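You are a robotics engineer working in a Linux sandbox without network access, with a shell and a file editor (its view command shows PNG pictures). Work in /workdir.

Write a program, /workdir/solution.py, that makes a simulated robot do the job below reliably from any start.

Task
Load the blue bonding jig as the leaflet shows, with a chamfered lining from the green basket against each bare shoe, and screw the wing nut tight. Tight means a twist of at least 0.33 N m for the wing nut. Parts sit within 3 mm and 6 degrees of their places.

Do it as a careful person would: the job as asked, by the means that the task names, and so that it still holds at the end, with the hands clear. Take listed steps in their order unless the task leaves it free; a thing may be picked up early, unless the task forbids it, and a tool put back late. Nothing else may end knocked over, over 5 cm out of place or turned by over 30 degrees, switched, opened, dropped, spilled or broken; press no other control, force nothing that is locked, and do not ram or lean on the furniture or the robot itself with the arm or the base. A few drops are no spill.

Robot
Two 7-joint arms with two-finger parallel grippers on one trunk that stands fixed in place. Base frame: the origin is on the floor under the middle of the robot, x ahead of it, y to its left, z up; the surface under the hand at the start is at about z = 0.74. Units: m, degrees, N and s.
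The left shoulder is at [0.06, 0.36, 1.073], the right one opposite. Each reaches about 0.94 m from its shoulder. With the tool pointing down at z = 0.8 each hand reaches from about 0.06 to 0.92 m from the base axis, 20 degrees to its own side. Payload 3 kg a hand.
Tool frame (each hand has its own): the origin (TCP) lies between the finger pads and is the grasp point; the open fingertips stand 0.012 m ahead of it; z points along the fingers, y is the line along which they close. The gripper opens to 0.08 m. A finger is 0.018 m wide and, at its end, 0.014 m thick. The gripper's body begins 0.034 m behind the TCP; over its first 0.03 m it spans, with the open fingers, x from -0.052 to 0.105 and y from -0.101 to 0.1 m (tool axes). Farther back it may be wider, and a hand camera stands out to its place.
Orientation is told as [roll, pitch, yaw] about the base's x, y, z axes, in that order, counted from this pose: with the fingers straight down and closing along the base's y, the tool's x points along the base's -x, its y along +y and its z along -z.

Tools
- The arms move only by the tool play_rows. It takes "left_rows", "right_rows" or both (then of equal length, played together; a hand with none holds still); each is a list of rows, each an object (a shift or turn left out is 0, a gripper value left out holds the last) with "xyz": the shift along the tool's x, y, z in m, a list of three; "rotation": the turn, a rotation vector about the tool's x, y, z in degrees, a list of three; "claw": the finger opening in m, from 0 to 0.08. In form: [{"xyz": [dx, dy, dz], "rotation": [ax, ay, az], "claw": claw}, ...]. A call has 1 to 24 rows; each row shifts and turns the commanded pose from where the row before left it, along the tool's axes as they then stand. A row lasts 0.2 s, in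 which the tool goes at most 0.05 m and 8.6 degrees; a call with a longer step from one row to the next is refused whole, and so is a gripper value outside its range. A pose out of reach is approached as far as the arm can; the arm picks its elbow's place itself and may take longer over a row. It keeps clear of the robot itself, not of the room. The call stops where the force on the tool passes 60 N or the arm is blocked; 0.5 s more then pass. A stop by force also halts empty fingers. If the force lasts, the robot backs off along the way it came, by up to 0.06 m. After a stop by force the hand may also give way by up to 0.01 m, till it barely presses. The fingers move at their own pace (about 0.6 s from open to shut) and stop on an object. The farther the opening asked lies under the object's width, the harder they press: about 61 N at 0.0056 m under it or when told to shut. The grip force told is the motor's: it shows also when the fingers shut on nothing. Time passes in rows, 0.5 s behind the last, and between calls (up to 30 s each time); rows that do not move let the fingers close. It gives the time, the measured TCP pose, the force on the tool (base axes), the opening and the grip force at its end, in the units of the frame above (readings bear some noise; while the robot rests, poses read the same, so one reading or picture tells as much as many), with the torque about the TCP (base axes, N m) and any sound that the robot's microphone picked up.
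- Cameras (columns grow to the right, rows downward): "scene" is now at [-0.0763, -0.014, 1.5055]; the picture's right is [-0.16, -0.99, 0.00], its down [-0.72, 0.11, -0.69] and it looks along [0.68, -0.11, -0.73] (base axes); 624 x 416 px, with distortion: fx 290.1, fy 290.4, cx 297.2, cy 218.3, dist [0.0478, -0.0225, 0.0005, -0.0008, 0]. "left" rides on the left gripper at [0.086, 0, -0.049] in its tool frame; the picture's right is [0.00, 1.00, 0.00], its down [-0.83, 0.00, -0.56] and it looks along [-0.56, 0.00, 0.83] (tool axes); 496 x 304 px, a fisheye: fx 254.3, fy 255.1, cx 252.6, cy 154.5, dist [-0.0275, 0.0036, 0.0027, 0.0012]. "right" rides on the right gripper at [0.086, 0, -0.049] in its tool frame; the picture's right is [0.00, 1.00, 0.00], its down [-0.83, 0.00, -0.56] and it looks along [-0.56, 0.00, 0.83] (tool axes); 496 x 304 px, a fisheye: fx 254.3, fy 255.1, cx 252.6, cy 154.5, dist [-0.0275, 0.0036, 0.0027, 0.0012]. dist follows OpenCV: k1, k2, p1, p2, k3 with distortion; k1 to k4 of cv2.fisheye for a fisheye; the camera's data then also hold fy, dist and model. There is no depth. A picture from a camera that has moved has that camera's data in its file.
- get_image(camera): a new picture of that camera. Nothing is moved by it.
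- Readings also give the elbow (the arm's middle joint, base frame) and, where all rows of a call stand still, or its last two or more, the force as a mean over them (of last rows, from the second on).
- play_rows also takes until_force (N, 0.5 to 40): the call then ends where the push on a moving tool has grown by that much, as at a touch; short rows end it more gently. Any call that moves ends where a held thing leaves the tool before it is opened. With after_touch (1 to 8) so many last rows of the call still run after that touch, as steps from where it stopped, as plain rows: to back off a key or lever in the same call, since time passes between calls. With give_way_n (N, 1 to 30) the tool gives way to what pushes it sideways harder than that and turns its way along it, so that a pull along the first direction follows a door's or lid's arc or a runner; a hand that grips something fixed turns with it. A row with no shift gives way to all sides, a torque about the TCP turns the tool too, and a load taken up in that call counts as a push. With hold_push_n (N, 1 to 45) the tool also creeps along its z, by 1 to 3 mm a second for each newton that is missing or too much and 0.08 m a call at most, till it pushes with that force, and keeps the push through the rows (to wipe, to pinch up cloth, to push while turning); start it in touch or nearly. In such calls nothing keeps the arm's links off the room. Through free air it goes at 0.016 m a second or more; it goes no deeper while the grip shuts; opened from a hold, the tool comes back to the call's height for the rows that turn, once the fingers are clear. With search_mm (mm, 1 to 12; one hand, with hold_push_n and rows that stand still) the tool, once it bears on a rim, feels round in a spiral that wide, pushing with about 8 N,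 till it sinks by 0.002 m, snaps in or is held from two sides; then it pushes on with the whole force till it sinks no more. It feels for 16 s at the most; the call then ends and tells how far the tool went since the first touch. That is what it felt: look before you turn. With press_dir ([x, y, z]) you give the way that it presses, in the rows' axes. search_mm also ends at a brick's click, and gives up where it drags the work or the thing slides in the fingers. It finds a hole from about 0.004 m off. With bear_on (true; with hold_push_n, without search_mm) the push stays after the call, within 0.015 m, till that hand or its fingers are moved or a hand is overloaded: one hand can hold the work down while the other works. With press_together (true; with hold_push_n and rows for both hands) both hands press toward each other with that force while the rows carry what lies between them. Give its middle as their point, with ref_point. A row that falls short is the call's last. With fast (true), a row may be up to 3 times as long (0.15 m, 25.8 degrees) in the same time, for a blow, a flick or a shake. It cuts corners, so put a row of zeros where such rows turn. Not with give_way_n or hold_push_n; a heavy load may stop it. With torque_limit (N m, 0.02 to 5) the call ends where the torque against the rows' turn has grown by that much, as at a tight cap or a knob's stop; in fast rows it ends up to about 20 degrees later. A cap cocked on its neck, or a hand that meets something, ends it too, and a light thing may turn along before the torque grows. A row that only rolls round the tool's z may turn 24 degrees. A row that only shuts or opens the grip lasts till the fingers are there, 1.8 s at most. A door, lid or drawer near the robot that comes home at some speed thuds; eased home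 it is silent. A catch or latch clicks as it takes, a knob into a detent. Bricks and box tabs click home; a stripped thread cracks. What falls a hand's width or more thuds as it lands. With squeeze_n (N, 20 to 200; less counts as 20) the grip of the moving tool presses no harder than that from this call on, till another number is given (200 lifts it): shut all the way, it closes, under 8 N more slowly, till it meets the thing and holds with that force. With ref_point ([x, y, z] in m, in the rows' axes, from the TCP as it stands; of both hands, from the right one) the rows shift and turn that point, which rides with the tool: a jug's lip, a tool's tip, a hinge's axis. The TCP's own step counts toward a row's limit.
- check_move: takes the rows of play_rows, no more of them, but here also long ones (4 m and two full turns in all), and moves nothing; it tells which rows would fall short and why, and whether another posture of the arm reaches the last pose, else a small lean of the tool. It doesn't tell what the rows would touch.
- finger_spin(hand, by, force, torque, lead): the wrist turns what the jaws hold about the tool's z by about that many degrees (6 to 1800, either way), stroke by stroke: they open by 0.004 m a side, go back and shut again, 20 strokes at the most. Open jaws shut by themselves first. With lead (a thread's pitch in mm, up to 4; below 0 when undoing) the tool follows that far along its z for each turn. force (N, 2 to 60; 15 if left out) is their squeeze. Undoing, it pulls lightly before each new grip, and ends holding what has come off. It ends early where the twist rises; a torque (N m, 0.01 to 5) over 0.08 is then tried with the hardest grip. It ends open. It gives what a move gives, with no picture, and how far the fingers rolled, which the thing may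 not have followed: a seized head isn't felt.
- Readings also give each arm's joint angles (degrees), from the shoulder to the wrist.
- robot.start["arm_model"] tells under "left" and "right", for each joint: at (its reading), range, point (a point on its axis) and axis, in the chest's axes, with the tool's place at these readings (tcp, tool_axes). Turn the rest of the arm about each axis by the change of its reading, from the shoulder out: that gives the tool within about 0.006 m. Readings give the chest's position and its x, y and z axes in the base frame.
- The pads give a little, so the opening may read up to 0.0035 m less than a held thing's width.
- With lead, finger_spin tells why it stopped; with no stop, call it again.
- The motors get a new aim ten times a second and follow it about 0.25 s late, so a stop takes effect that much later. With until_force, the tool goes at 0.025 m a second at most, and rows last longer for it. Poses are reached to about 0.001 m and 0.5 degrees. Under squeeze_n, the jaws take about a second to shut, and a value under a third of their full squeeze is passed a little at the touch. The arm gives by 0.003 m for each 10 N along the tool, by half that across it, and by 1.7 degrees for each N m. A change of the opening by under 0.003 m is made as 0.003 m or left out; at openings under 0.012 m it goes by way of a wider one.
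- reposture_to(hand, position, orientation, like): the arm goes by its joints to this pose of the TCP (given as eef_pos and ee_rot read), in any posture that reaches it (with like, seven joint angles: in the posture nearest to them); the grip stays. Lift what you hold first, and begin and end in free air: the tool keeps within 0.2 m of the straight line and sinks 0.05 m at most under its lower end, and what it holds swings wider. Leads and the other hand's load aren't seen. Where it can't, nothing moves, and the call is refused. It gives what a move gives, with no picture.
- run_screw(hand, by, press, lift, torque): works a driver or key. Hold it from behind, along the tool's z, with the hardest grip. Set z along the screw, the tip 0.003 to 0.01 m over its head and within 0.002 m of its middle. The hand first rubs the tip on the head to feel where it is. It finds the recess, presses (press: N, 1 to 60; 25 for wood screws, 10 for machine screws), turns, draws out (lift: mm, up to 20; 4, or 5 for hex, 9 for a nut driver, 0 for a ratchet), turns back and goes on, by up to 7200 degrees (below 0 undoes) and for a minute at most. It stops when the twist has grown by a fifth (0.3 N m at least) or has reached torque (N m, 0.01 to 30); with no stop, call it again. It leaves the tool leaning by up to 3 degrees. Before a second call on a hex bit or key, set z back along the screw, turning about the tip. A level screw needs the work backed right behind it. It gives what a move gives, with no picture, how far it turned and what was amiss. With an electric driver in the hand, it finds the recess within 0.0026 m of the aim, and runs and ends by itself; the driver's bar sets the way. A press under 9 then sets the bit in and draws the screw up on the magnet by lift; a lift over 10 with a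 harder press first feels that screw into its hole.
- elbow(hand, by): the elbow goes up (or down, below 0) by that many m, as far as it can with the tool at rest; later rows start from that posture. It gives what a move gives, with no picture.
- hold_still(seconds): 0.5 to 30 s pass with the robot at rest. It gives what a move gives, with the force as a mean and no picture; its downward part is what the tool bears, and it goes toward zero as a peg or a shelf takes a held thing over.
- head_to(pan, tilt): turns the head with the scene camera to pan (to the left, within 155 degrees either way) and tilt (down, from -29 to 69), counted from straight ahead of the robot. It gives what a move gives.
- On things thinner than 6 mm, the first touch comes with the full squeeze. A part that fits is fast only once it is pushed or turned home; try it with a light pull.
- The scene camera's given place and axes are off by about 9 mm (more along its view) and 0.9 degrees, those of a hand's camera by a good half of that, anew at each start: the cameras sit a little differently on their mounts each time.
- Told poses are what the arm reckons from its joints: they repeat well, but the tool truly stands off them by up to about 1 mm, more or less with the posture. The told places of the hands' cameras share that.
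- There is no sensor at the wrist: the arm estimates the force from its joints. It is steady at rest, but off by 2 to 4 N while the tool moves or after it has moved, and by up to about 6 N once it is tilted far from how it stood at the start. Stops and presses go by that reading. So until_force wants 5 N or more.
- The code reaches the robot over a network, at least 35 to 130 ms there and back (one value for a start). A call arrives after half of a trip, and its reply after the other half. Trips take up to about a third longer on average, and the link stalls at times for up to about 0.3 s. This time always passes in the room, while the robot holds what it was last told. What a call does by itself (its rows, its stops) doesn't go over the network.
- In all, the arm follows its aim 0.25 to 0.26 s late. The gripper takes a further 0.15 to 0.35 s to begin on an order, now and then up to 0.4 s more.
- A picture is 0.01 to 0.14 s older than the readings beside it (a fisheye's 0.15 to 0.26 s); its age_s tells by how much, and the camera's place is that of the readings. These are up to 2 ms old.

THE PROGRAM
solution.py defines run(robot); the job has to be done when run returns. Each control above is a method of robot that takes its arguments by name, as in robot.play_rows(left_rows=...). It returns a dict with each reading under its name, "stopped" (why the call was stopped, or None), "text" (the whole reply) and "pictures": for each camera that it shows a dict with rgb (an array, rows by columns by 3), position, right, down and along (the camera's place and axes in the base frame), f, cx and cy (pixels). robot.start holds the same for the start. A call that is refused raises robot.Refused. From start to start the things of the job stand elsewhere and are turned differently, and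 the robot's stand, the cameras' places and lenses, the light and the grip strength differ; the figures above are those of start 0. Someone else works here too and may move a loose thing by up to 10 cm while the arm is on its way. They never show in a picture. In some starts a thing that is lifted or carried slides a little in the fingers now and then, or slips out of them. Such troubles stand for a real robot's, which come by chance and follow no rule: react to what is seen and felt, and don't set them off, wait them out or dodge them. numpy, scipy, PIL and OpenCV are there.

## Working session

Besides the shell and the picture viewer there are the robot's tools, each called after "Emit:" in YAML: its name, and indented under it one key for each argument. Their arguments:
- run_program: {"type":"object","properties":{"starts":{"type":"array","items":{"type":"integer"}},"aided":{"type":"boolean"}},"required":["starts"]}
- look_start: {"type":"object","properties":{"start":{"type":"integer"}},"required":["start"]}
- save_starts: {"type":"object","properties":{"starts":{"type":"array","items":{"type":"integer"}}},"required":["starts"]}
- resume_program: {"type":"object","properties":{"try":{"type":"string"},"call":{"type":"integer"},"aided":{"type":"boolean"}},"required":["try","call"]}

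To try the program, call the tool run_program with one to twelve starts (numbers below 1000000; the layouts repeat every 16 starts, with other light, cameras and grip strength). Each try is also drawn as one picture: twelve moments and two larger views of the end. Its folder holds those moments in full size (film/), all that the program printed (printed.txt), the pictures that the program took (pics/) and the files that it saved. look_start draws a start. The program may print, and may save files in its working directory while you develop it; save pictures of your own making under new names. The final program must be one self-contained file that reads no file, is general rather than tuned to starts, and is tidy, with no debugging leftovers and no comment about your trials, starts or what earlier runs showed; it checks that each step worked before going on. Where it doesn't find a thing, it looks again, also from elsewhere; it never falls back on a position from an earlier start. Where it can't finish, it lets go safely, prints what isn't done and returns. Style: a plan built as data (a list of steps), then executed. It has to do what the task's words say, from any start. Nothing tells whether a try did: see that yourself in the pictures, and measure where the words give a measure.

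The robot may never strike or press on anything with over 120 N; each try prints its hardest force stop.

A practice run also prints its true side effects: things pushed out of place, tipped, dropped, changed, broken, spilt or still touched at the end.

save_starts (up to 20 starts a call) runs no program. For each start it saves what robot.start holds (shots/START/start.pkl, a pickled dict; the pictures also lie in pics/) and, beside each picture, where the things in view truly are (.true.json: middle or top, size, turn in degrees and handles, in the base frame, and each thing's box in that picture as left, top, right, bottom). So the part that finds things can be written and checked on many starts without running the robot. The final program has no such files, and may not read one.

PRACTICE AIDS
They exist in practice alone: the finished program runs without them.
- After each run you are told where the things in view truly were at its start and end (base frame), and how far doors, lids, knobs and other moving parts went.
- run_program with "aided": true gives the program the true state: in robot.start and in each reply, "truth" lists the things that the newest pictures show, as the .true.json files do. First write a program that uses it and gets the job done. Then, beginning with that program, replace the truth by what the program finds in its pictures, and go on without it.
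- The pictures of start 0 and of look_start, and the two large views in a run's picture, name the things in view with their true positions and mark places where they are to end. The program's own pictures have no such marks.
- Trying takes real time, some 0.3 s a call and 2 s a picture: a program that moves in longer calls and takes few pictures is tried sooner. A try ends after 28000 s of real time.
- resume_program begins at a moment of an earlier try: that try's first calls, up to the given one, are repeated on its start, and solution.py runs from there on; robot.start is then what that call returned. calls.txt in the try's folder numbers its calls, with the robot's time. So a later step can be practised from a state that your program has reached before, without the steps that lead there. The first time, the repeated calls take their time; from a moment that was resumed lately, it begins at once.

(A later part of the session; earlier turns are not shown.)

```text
truly, at the start (base frame, m): clamp ring middle [0.836, -0.003, 0.752], turned -117.0 degrees; spreader cone middle [0.658, 0.194, 0.759], turned 93.0 degrees; chamfered lining middle [0.39, 0.173, 0.758], turned 41.0 degrees; bare clutch shoe middle [0.649, -0.043, 0.755], turned 115.0 degrees; chamfered lining middle [0.42, 0.22, 0.758], turned 48.0 degrees; bare clutch shoe middle [0.698, -0.119, 0.755], turned -42.0 degrees; chamfered lining middle [0.465, 0.254, 0.758], turned 55.0 degrees; bare clutch shoe middle [0.766, -0.158, 0.755], turned -41.0 degrees; thick washer middle [0.496, 0.045, 0.759], turned 129.0 degrees; wing nut middle [0.735, 0.136, 0.757], turned 8.0 degrees; green basket middle [0.425, 0.218, 0.783], turned 47.0 degrees; washer rest middle [0.496, 0.045, 0.751], turned -51.0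 degrees; red-taped bundle middle [0.887, -0.164, 0.755], turned -54.0 degrees
truly, at the end (base frame, m): clamp ring middle [0.635, 0.078, 0.766], turned -159.0 degrees; spreader cone middle [0.636, 0.078, 0.779], turned 79.0 degrees; chamfered lining middle [0.605, 0.043, 0.769], turned -132.0 degrees; bare clutch shoe middle [0.626, 0.108, 0.769], turned 108.0 degrees; chamfered lining middle [0.621, 0.123, 0.769], turned 108.0 degrees; bare clutch shoe middle [0.667, 0.071, 0.769], turned -12.0 degrees; chamfered lining middle [0.681, 0.068, 0.769], turned -12.0 degrees; bare clutch shoe middle [0.614, 0.054, 0.769], turned -132.0 degrees; thick washer middle [0.635, 0.078, 0.794], turned -105.0 degrees; wing nut middle [0.635, 0.078, 0.808], turned 2.0 degrees; door lever middle [0.545, 0.872, 1.026], turned to -0.0 degrees (shut 0.0, open 40.0); door middle [0.332, 1.067, 1.004], turned to 0.0 degrees (shut 0.0, open 100.0)
truly, parts that move: door lever turns from 0 (shut) to 40 (open) degrees: -0 at the start, -0 to -0 on the way, -0 at the end; door turns from 0 (shut) to 100 (open) degrees: 0 at the start, 0 to 0 on the way, 0 at the end; brown mailer left inner wall turns from 90 (shut) to 0 (open) degrees: 0 at the start, 0 to 0 on the way, 0 at the end; brown mailer left wall top turns from 90 (shut) to 0 (open) degrees: 0 at the start, 0 to 0 on the way, 0 at the end; brown mailer left outer wall turns from 90 (shut) to 0 (open) degrees: 0 at the start, 0 to 0 on the way, 0 at the end; brown mailer left front ear turns from 90 (shut) to 0 (open) degrees: -0 at the start, -0 to -0 on the way, -0 at the end; brown mailer left back ear turns from 90 (shut) to 0 (open) degrees: 0 at the start, 0 to 0 on the way, 0 at the end
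Done: find the jig.
Done: find the parts.
Done: put the first shoe on its pins.
Done: put the second shoe on its pins.
Done: put the third shoe on its pins.
Done: lay the clamp ring round the shoes.
Done: stand the first lining between a shoe and the ring.
Done: stand the second lining between a shoe and the ring.
Done: stand the third lining between a shoe and the ring.
Done: put the spreader cone on the stud.
Done: put the washer on the cone.
Done: start the wing nut on its thread.
Done: screw the wing nut tight.

start 158: the program ran to its end; ended at 578 s after 299 calls; force stops 0; side effects: none; picture: runs/070_start158/film.png
truly, at the start (base frame, m): clamp ring middle [0.592, -0.239, 0.749], turned -45.0 degrees; spreader cone middle [0.617, 0.044, 0.755], turned 65.0 degrees; chamfered lining middle [0.444, 0.215, 0.755], turned -5.0 degrees; bare clutch shoe middle [0.424, -0.167, 0.752], turned -89.0 degrees; chamfered lining middle [0.499, 0.226, 0.755], turned 2.0 degrees; bare clutch shoe middle [0.349, -0.213, 0.752], turned -1.0 degrees; chamfered lining middle [0.554, 0.217, 0.755], turned 9.0 degrees; bare clutch shoe middle [0.437, -0.274, 0.752], turned 135.0 degrees; thick washer middle [0.371, -0.075, 0.756], turned 96.0 degrees; wing nut middle [0.64, -0.086, 0.753], turned -50.0 degrees; green basket middle [0.5, 0.221, 0.78], turned 1.0 degrees; leaflet middle [0.811, 0.084, 0.874], turned -94.0 degrees; washer rest middle [0.371, -0.075, 0.748], turned -84.0 degrees; red-taped bundle middle [0.471, -0.367, 0.752], turned 77.0 degrees; blue-taped bundle middle [0.591, -0.421, 0.752], turned -101.0 degrees
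truly, at the end (base frame, m): clamp ring middle [0.489, -0.015, 0.763], turned -23.0 degrees; spreader cone middle [0.489, -0.014, 0.776], turned 33.0 degrees; chamfered lining middle [0.442, -0.014, 0.765], turned 178.0 degrees; bare clutch shoe middle [0.505, -0.044, 0.766], turned -61.0 degrees; chamfered lining middle [0.513, 0.026, 0.765], turned 59.0 degrees; bare clutch shoe middle [0.506, 0.013, 0.766], turned 59.0 degrees; chamfered lining middle [0.514, -0.056, 0.765], turned -60.0 degrees; bare clutch shoe middle [0.457, -0.014, 0.766], turned 179.0 degrees; thick washer middle [0.49, -0.015, 0.791], turned 94.0 degrees; wing nut middle [0.49, -0.015, 0.804], turned 178.0 degrees; brown mailer front wall middle [0.336, -0.651, 0.743], turned to 0.0 degrees (shut 90.0, open 0.0); brown mailer right front ear middle [0.335, -0.77, 0.743], turned to -0.0 degrees (shut 90.0, open 0.0); brown mailer middle [0.424, -0.653, 0.743], turned -91.0 degrees; brown mailer left front ear middle [0.34, -0.532, 0.743], turned to -0.0 degrees (shut 90.0, open 0.0); brown mailer right outer wall middle [0.421, -0.778, 0.743], turned to 0.0 degrees (shut 90.0, open 0.0); brown mailer left outer wall middle [0.426, -0.528, 0.743], turned to 0.0 degrees (shut 90.0, open 0.0)
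truly, parts that move: brown mailer front wall turns from 90 (shut) to 0 (open) degrees: 0 at the start, 0 to 0 on the way, 0 at the end; brown mailer right front ear turns from 90 (shut) to 0 (open) degrees: -0 at the start, -0 to -0 on the way, -0 at the end; brown mailer left front ear turns from 90 (shut) to 0 (open) degrees: -0 at the start, -0 to -0 on the way, -0 at the end; brown mailer right outer wall turns from 90 (shut) to 0 (open) degrees: 0 at the start, 0 to 0 on the way, 0 at the end; brown mailer left outer wall turns from 90 (shut) to 0 (open) degrees: 0 at the start, 0 to 0 on the way, 0 at the end; brown mailer left inner wall turns from 90 (shut) to 0 (open) degrees: 0 at the start, 0 to 0 on the way, 0 at the end; brown mailer left wall top turns from 90 (shut) to 0 (open) degrees: 0 at the start, 0 to 0 on the way, 0 at the end; brown mailer left lid wing turns from 90 (shut) to 0 (open) degrees: 0 at the start, 0 to 0 on the way, 0 at the end
Done: find the jig.
Done: find the parts.
Done: put the first shoe on its pins.
Done: put the second shoe on its pins.
Done: put the third shoe on its pins.
Done: lay the clamp ring round the shoes.
Done: stand the first lining between a shoe and the ring.
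Done: stand the second lining between a shoe and the ring.
Done: stand the third lining between a shoe and the ring.
Done: put the spreader cone on the stud.
Done: put the washer on the cone.
Trouble: the right arm was held up: stopped in row 1 (right hand): the held thing left the tool; the commanded pose is now the measured one.
Done: start the wing nut on its thread.
Done: screw the wing nut tight.

start 159: the program ran to its end; ended at 624 s after 318 calls; force stops 0; side effects: none; picture: runs/070_start159/film.png
truly, at the start (base frame, m): clamp ring middle [0.882, -0.055, 0.748], turned -66.0 degrees; spreader cone middle [0.727, 0.146, 0.754], turned 80.0 degrees; chamfered lining middle [0.454, 0.135, 0.754], turned 36.0 degrees; bare clutch shoe middle [0.707, -0.081, 0.751], turned -76.0 degrees; chamfered lining middle [0.489, 0.179, 0.754], turned 43.0 degrees; bare clutch shoe middle [0.629, -0.148, 0.751], turned 58.0 degrees; chamfered lining middle [0.537, 0.208, 0.754], turned 50.0 degrees; bare clutch shoe middle [0.776, -0.202, 0.751], turned -154.0 degrees; thick washer middle [0.548, -0.069, 0.755], turned 144.0 degrees; wing nut middle [0.792, 0.054, 0.752], turned -76.0 degrees; leaflet middle [0.822, 0.319, 0.874], turned -41.0 degrees; washer rest middle [0.548, -0.069, 0.747], turned -36.0 degrees; green basket middle [0.493, 0.176, 0.779], turned 42.0 degrees; door lever middle [0.627, 0.821, 1.022], turned to -0.0 degrees (shut 0.0, open 40.0); red-taped bundle middle [0.901, -0.238, 0.761], turned -58.0 degrees
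truly, at the end (base frame, m): clamp ring middle [0.665, 0.021, 0.762], turned -112.0 degrees; spreader cone middle [0.665, 0.021, 0.775], turned 64.0 degrees; chamfered lining middle [0.632, -0.01, 0.765], turned -136.0 degrees; bare clutch shoe middle [0.696, 0.012, 0.765], turned -16.0 degrees; chamfered lining middle [0.654, 0.068, 0.765], turned 103.0 degrees; bare clutch shoe middle [0.657, 0.053, 0.765], turned 103.0 degrees; chamfered lining middle [0.71, 0.009, 0.765], turned -16.0 degrees; bare clutch shoe middle [0.642, 0.0, 0.765], turned -136.0 degrees; thick washer middle [0.666, 0.022, 0.79], turned 96.0 degrees; wing nut middle [0.665, 0.022, 0.803], turned -24.0 degrees; door lever middle [0.627, 0.821, 1.022], turned to -0.0 degrees (shut 0.0, open 40.0); door middle [0.426, 1.028, 1.0], turned to 0.0 degrees (shut 0.0, open 100.0)
truly, parts that move: door lever turns from 0 (shut) to 40 (open) degrees: -0 at the start, -0 to -0 on the way, -0 at the end; door turns from 0 (shut) to 100 (open) degrees: 0 at the start, 0 to 0 on the way, 0 at the end; brown mailer left inner wall turns from 90 (shut) to 0 (open) degrees: 0 at the start, 0 to 0 on the way, 0 at the end; brown mailer left wall top turns from 90 (shut) to 0 (open) degrees: 0 at the start, 0 to 0 on the way, 0 at the end; brown mailer left outer wall turns from 90 (shut) to 0 (open) degrees: 0 at the start, 0 to 0 on the way, 0 at the end; brown mailer left back ear turns from 90 (shut) to 0 (open) degrees: 0 at the start, 0 to 0 on the way, 0 at the end
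Done: find the jig.
Done: find the parts.
Done: put the first shoe on its pins.
Done: put the second shoe on its pins.
Done: put the third shoe on its pins.
Done: lay the clamp ring round the shoes.
Done: stand the first lining between a shoe and the ring.
Done: stand the second lining between a shoe and the ring.
Done: stand the third lining between a shoe and the ring.
Done: put the spreader cone on the stud.
Done: put the washer on the cone.
Done: start the wing nut on its thread.
Done: screw the wing nut tight.

start 160: the program ran to its end; ended at 574 s after 289 calls; force stops 0; side effects: none; picture: runs/070_start160/film.png
truly, at the start (base frame, m): clamp ring middle [0.894, -0.17, 0.747], turned -131.0 degrees; spreader cone middle [0.707, 0.011, 0.754], turned -70.0 degrees; chamfered lining middle [0.475, 0.066, 0.753], turned 30.0 degrees; bare clutch shoe middle [0.585, -0.26, 0.75], turned 168.0 degrees; chamfered lining middle [0.514, 0.107, 0.753], turned 37.0 degrees; bare clutch shoe middle [0.658, -0.307, 0.75], turned -68.0 degrees; chamfered lining middle [0.565, 0.13, 0.753], turned 44.0 degrees; bare clutch shoe middle [0.756, -0.259, 0.75], turned -137.0 degrees; thick washer middle [0.52, -0.146, 0.754], turned 112.0 degrees; wing nut middle [0.769, -0.09, 0.751], turned 95.0 degrees; green basket middle [0.518, 0.103, 0.778], turned 36.0 degrees; washer rest middle [0.52, -0.146, 0.746], turned -68.0 degrees; red-taped bundle middle [0.88, -0.347, 0.75], turned -59.0 degrees
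truly, at the end (base frame, m): clamp ring middle [0.653, -0.084, 0.761], turned -164.0 degrees; spreader cone middle [0.653, -0.083, 0.774], turned -88.0 degrees; chamfered lining middle [0.618, -0.114, 0.764], turned -139.0 degrees; bare clutch shoe middle [0.646, -0.051, 0.764], turned 102.0 degrees; chamfered lining middle [0.641, -0.038, 0.764], turned 102.0 degrees; bare clutch shoe middle [0.684, -0.093, 0.764], turned -17.0 degrees; chamfered lining middle [0.698, -0.097, 0.764], turned -16.0 degrees; bare clutch shoe middle [0.629, -0.105, 0.764], turned -137.0 degrees; thick washer middle [0.652, -0.083, 0.789], turned 94.0 degrees; wing nut middle [0.652, -0.083, 0.802], turned -112.0 degrees; door middle [0.443, 0.93, 0.999], turned to 0.0 degrees (shut 0.0, open 100.0); door lever middle [0.637, 0.717, 1.021], turned to -0.0 degrees (shut 0.0, open 40.0)
truly, parts that move: door turns from 0 (shut) to 100 (open) degrees: 0 at the start, 0 to 0 on the way, 0 at the end; door lever turns from 0 (shut) to 40 (open) degrees: -0 at the start, -0 to -0 on the way, -0 at the end; brown mailer left inner wall turns from 90 (shut) to 0 (open) degrees: 0 at the start, 0 to 0 on the way, 0 at the end; brown mailer left wall top turns from 90 (shut) to 0 (open) degrees: 0 at the start, 0 to 0 on the way, 0 at the end; brown mailer left back ear turns from 90 (shut) to 0 (open) degrees: 0 at the start, 0 to 0 on the way, 0 at the end; brown mailer left outer wall turns from 90 (shut) to 0 (open) degrees: 0 at the start, 0 to 0 on the way, 0 at the end
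Done: find the jig.
Done: find the parts.
Done: put the first shoe on its pins.
Done: put the second shoe on its pins.
Done: put the third shoe on its pins.
Done: lay the clamp ring round the shoes.
Done: stand the first lining between a shoe and the ring.
Trouble: the lining is not on its seat.
Done: stand the second lining between a shoe and the ring.
Done: stand the third lining between a shoe and the ring.
Done: put the spreader cone on the stud.
Done: put the washer on the cone.
Done: start the wing nut on its thread.
Done: screw the wing nut tight.

start 161: the program ran to its end; ended at 604 s after 306 calls; force stops 0; side effects: none; picture: runs/070_start161/film.png
truly, at the start (base frame, m): clamp ring middle [0.876, -0.027, 0.75], turned 146.0 degrees; spreader cone middle [0.736, 0.161, 0.756], turned 49.0 degrees; chamfered lining middle [0.49, 0.114, 0.756], turned 47.0 degrees; bare clutch shoe middle [0.7, -0.133, 0.753], turned -176.0 degrees; chamfered lining middle [0.515, 0.164, 0.756], turned 54.0 degrees; bare clutch shoe middle [0.832, -0.17, 0.753], turned -55.0 degrees; chamfered lining middle [0.556, 0.202, 0.756], turned 61.0 degrees; bare clutch shoe middle [0.746, -0.231, 0.753], turned -103.0 degrees; thick washer middle [0.6, -0.028, 0.757], turned 144.0 degrees; wing nut middle [0.797, 0.123, 0.755], turned -39.0 degrees; green basket middle [0.52, 0.163, 0.781], turned 53.0 degrees; washer rest middle [0.6, -0.028, 0.749], turned -36.0 degrees; leaflet middle [0.862, 0.307, 0.876], turned -27.0 degrees
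truly, at the end (base frame, m): clamp ring middle [0.706, 0.049, 0.764], turned 113.0 degrees; spreader cone middle [0.707, 0.048, 0.777], turned 25.0 degrees; chamfered lining middle [0.677, 0.012, 0.767], turned -131.0 degrees; bare clutch shoe middle [0.695, 0.078, 0.767], turned 111.0 degrees; chamfered lining middle [0.69, 0.092, 0.767], turned 111.0 degrees; bare clutch shoe middle [0.739, 0.044, 0.767], turned -9.0 degrees; chamfered lining middle [0.753, 0.041, 0.767], turned -10.0 degrees; bare clutch shoe middle [0.687, 0.024, 0.767], turned -128.0 degrees; thick washer middle [0.707, 0.048, 0.792], turned -105.0 degrees; wing nut middle [0.706, 0.049, 0.805], turned -100.0 degrees; door middle [0.337, 1.015, 1.002], turned to 0.0 degrees (shut 0.0, open 100.0)
truly, parts that move: door turns from 0 (shut) to 100 (open) degrees: 0 at the start, 0 to 0 on the way, 0 at the end; brown mailer left inner wall turns from 90 (shut) to 0 (open) degrees: 0 at the start, 0 to 0 on the way, 0 at the end; brown mailer left wall top turns from 90 (shut) to 0 (open) degrees: 0 at the start, 0 to 0 on the way, 0 at the end; brown mailer left front ear turns from 90 (shut) to 0 (open) degrees: -0 at the start, -0 to -0 on the way, -0 at the end; brown mailer left outer wall turns from 90 (shut) to 0 (open) degrees: 0 at the start, 0 to 0 on the way, 0 at the end; brown mailer left back ear turns from 90 (shut) to 0 (open) degrees: 0 at the start, 0 to 0 on the way, 0 at the end
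Done: find the jig.
Done: find the parts.
Done: put the first shoe on its pins.
Done: put the second shoe on its pins.
Done: put the third shoe on its pins.
Done: lay the clamp ring round the shoes.
Done: stand the first lining between a shoe and the ring.
Done: stand the second lining between a shoe and the ring.
Done: stand the third lining between a shoe and the ring.
Done: put the spreader cone on the stud.
Done: put the washer on the cone.
Done: start the wing nut on its thread.
Done: screw the wing nut tight.
```

```bash
cd /workdir; ls runs/070_start151 runs/070_start151/film; tail -22 runs/070_start151/calls.txt | cut -c1-200; for s in 150 151 152 153 154 155 156 157 158 159 160 161; do echo -n "$s:$(grep -c 'torque grew' runs/070_start$s/calls.txt) "; done; grep -ih "crack" runs/070_*/calls.txt runs/06[5-9]_*/dbg.txt | head -3
```

```text
runs/070_start151:
calls.txt
film
film.png
pics
printed.txt
solution.py

runs/070_start151/film:
00_0s.png
01_26s.png
02_71s.png
03_98s.png
04_139s.png
05_185s.png
06_256s.png
07_319s.png
08_454s.png
09_565s.png
10_743s.png
11_798s.png
399 755.6 s play_rows
400 757.8 s play_rows
401 759.2 s play_rows
402 764.3 s play_rows
403 766.0 s play_rows
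404 768.2 s play_rows
405 769.7 s play_rows
406 774.9 s play_rows
407 776.6 s play_rows
408 778.9 s play_rows
409 780.3 s play_rows
410 782.6 s play_rows
411 783.4 s play_rows
412 784.7 s play_rows
413 786.3 s play_rows
414 787.9 s play_rows
415 789.1 s play_rows
416 789.1 s get_image
417 791.0 s play_rows
418 791.8 s play_rows
419 792.8 s play_rows
420 798.3 s play_rows
150:0 151:0 152:0 153:0 154:0 155:0 156:0 157:0 158:0 159:0 160:0 161:0 
```

View /workdir/runs/070_start151/film.png

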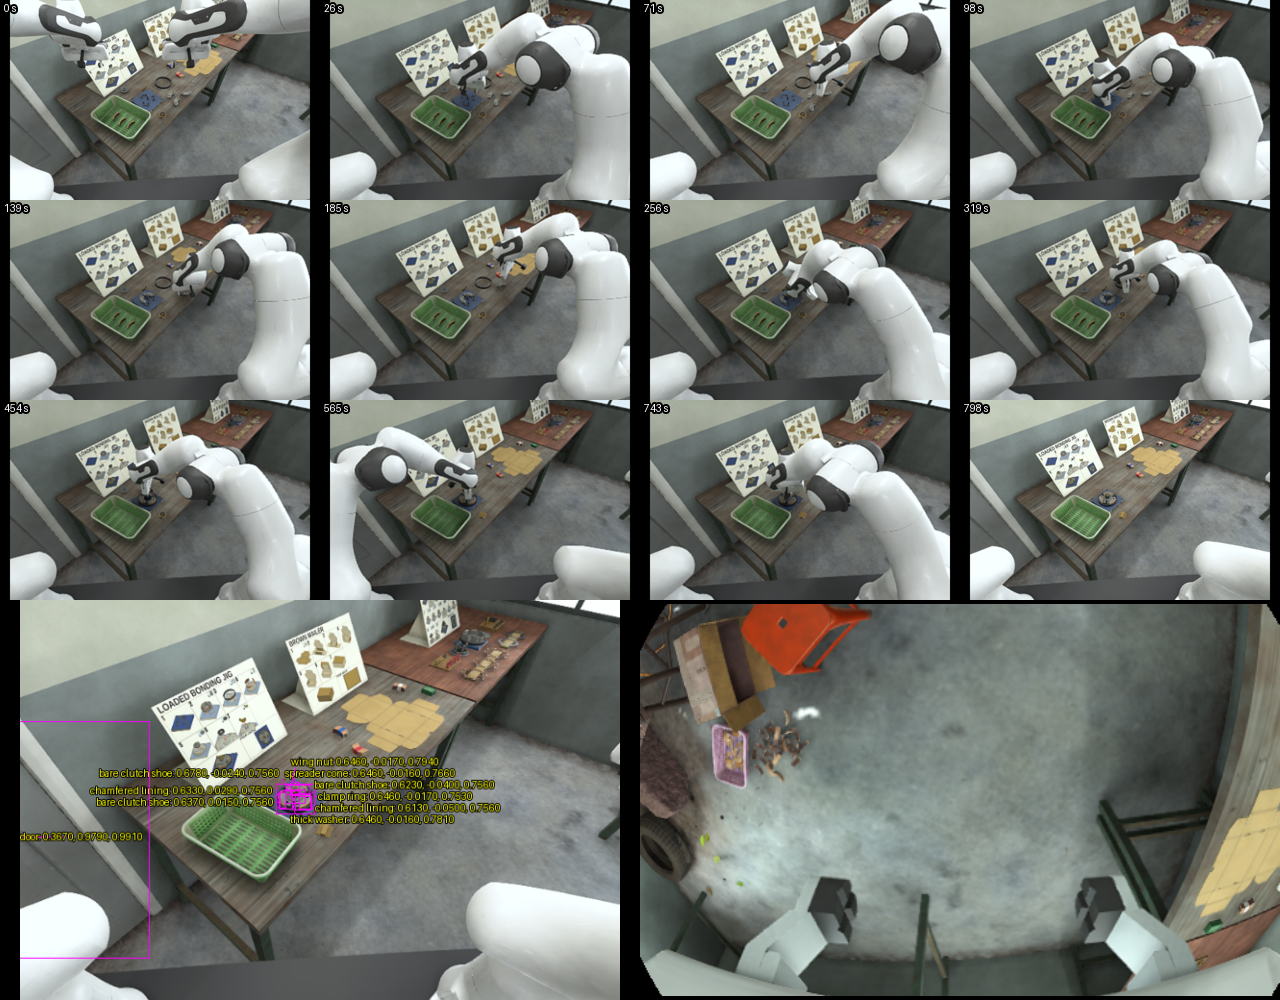

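```bash
cd /workdir; cmp solution.py runs/070_start161/solution.py && cmp solution.py bak/final3.py && echo "same file as tested"; grep -n "print(" solution.py; grep -n -i "dbg\|pickle\|truth\|trial\|open(" solution.py; ls runs/070_start151/pics | tail -3; python - <<'E'
import glob,cv2,numpy as np
ims=[]
for s in range(150,162):
    f=sorted(glob.glob(f'/workdir/runs/070_start{s}/pics/*.png'))[-1]
    im=cv2.imread(f)[::-1,::-1][0:260,98:398]
    im=cv2.resize(np.clip(im*1.25,0,255).astype(np.uint8),None,fx=1.4,fy=1.4,interpolation=cv2.INTER_CUBIC)
    cv2.putText(im,str(s),(4,20),0,0.7,(0,255,255),2); ims.append(im)
cv2.imwrite('/workdir/v/ends.png',np.vstack([np.hstack(ims[i:i+4]) for i in (0,4,8)]))
E
for n in 069_start144 069_start145 069_start147 069_start148 069_start149; do grep "DBG stroke" runs/$n/dbg.txt | tail -3 | cut -c1-90; echo; done
```

```text
same file as tested
2239:                print(f"Trouble: {trouble}.")
2255:                print(f"Trouble: {trouble}.")
2261:        print(f"Done: {steps.pop(0)[0]}.")
2264:        print(f"Not done: {words}.")
407_right.png
465_right.json
465_right.png
DBG stroke 1.7 180 [-0.5  1.1  0.2] [-0.03  0.08 -0.13] 18.5
DBG stroke 0.9 60 [-1.   1.3  0.4] [0.05 0.5  0.14] 19.3
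DBG stroke 0.7 2 [-2.4  1.7 -0.8] [-0.05 -0.48  0.14] 19.5

DBG stroke 1.5 181 [ 4.8 -1.4 -0.4] [-0.11  0.   -0.19] 19.7
DBG stroke 0.8 137 [0.4 0.8 0.6] [0.07 0.06 0.12] 19.9
DBG stroke 0.2 11 [ 3.   0.  -0.9] [-0.16  0.23  0.38] 20.2

DBG stroke 2.8 181 [-4.7  0.   0.5] [ 0.05 -0.14  0.04] 19.5
DBG stroke 2.1 149 [-1.2  1.5  1.4] [-0.05 -0.14  0.23] 19.8
DBG stroke 1.4 5 [-2.6  0.7  0.9] [-0.28 -0.25  0.6 ] 19.8

DBG stroke 0.7 179 [ 0.1  3.6 -1. ] [ 0.06 -0.04  0.32] 18.5
DBG stroke 0.0 40 [ 1.   0.9 -2.4] [0.07 0.12 0.03] 19.2
DBG stroke -0.2 2 [ 0.7 -0.9 -0.6] [ 0.16 -0.03  0.45] 19.6

DBG stroke 0.7 180 [-0.8  5.4  1.2] [-0.47 -0.11  0.27] 18.7
DBG stroke -0.1 45 [1.4 3.4 0.6] [-0.43 -0.09 -0.08] 19.8
DBG stroke -0.3 2 [-0.5  1.4  0.4] [-0.35 -0.46  0.2 ] 19.8
```

View /workdir/v/ends.png

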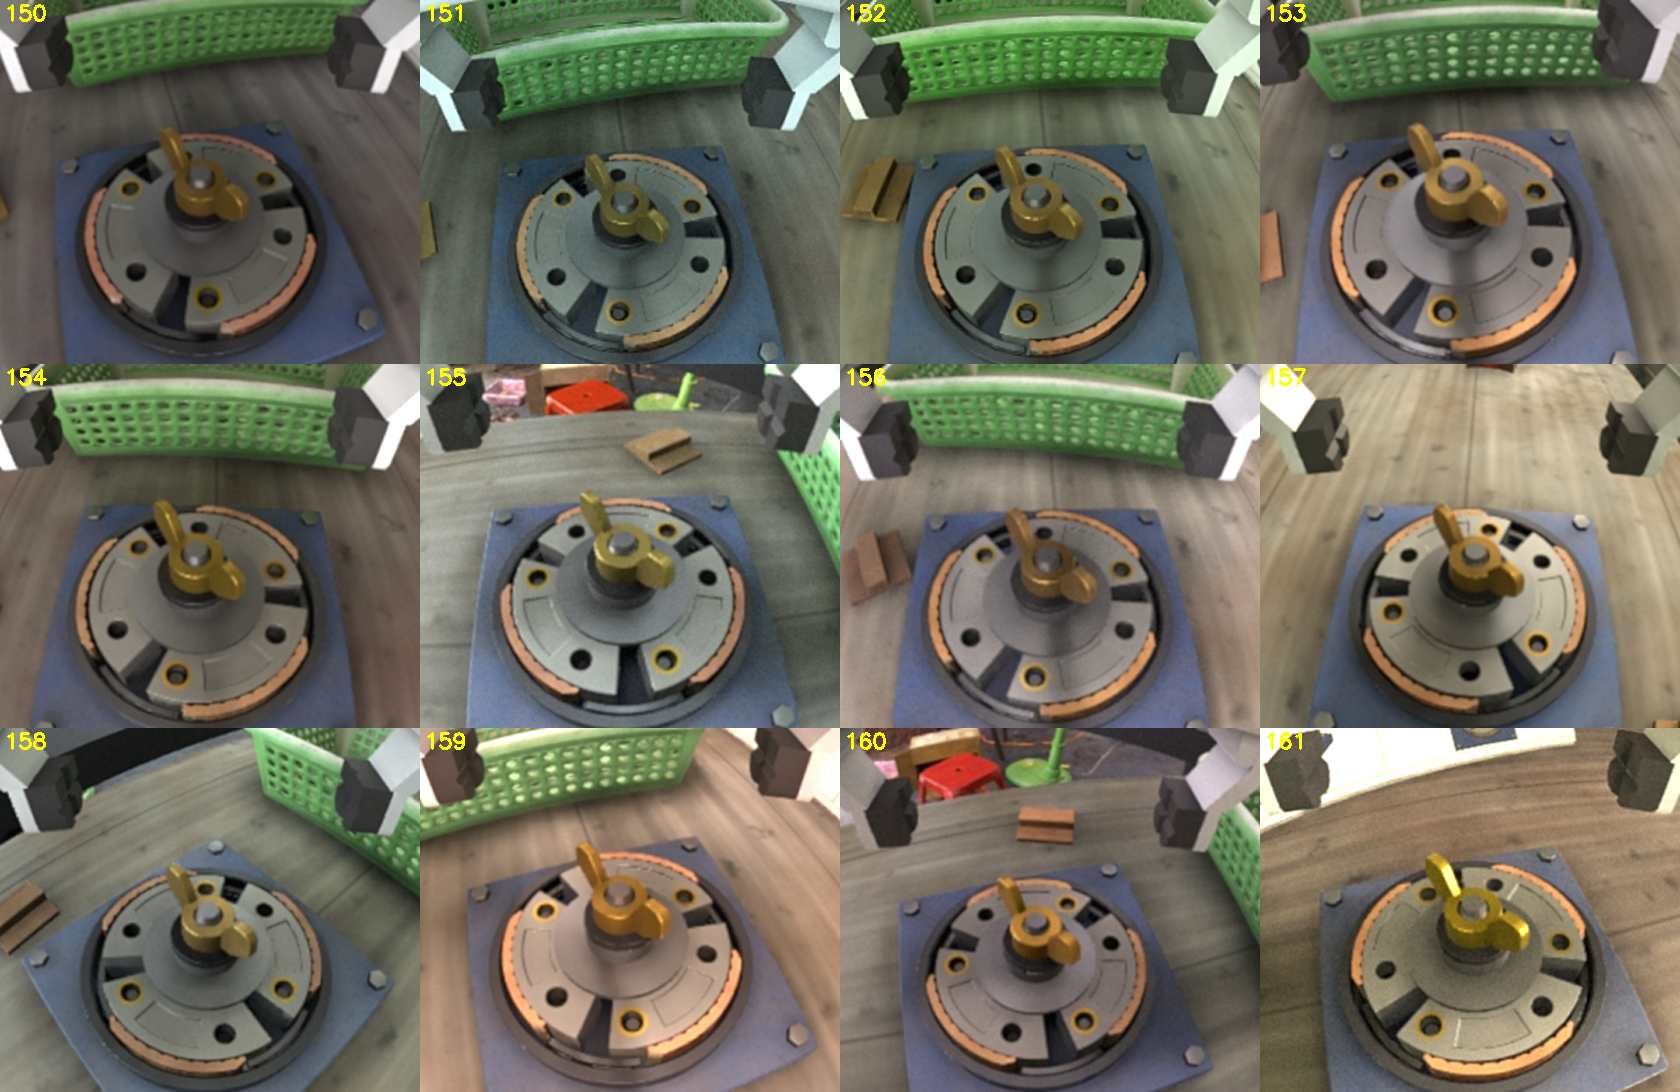

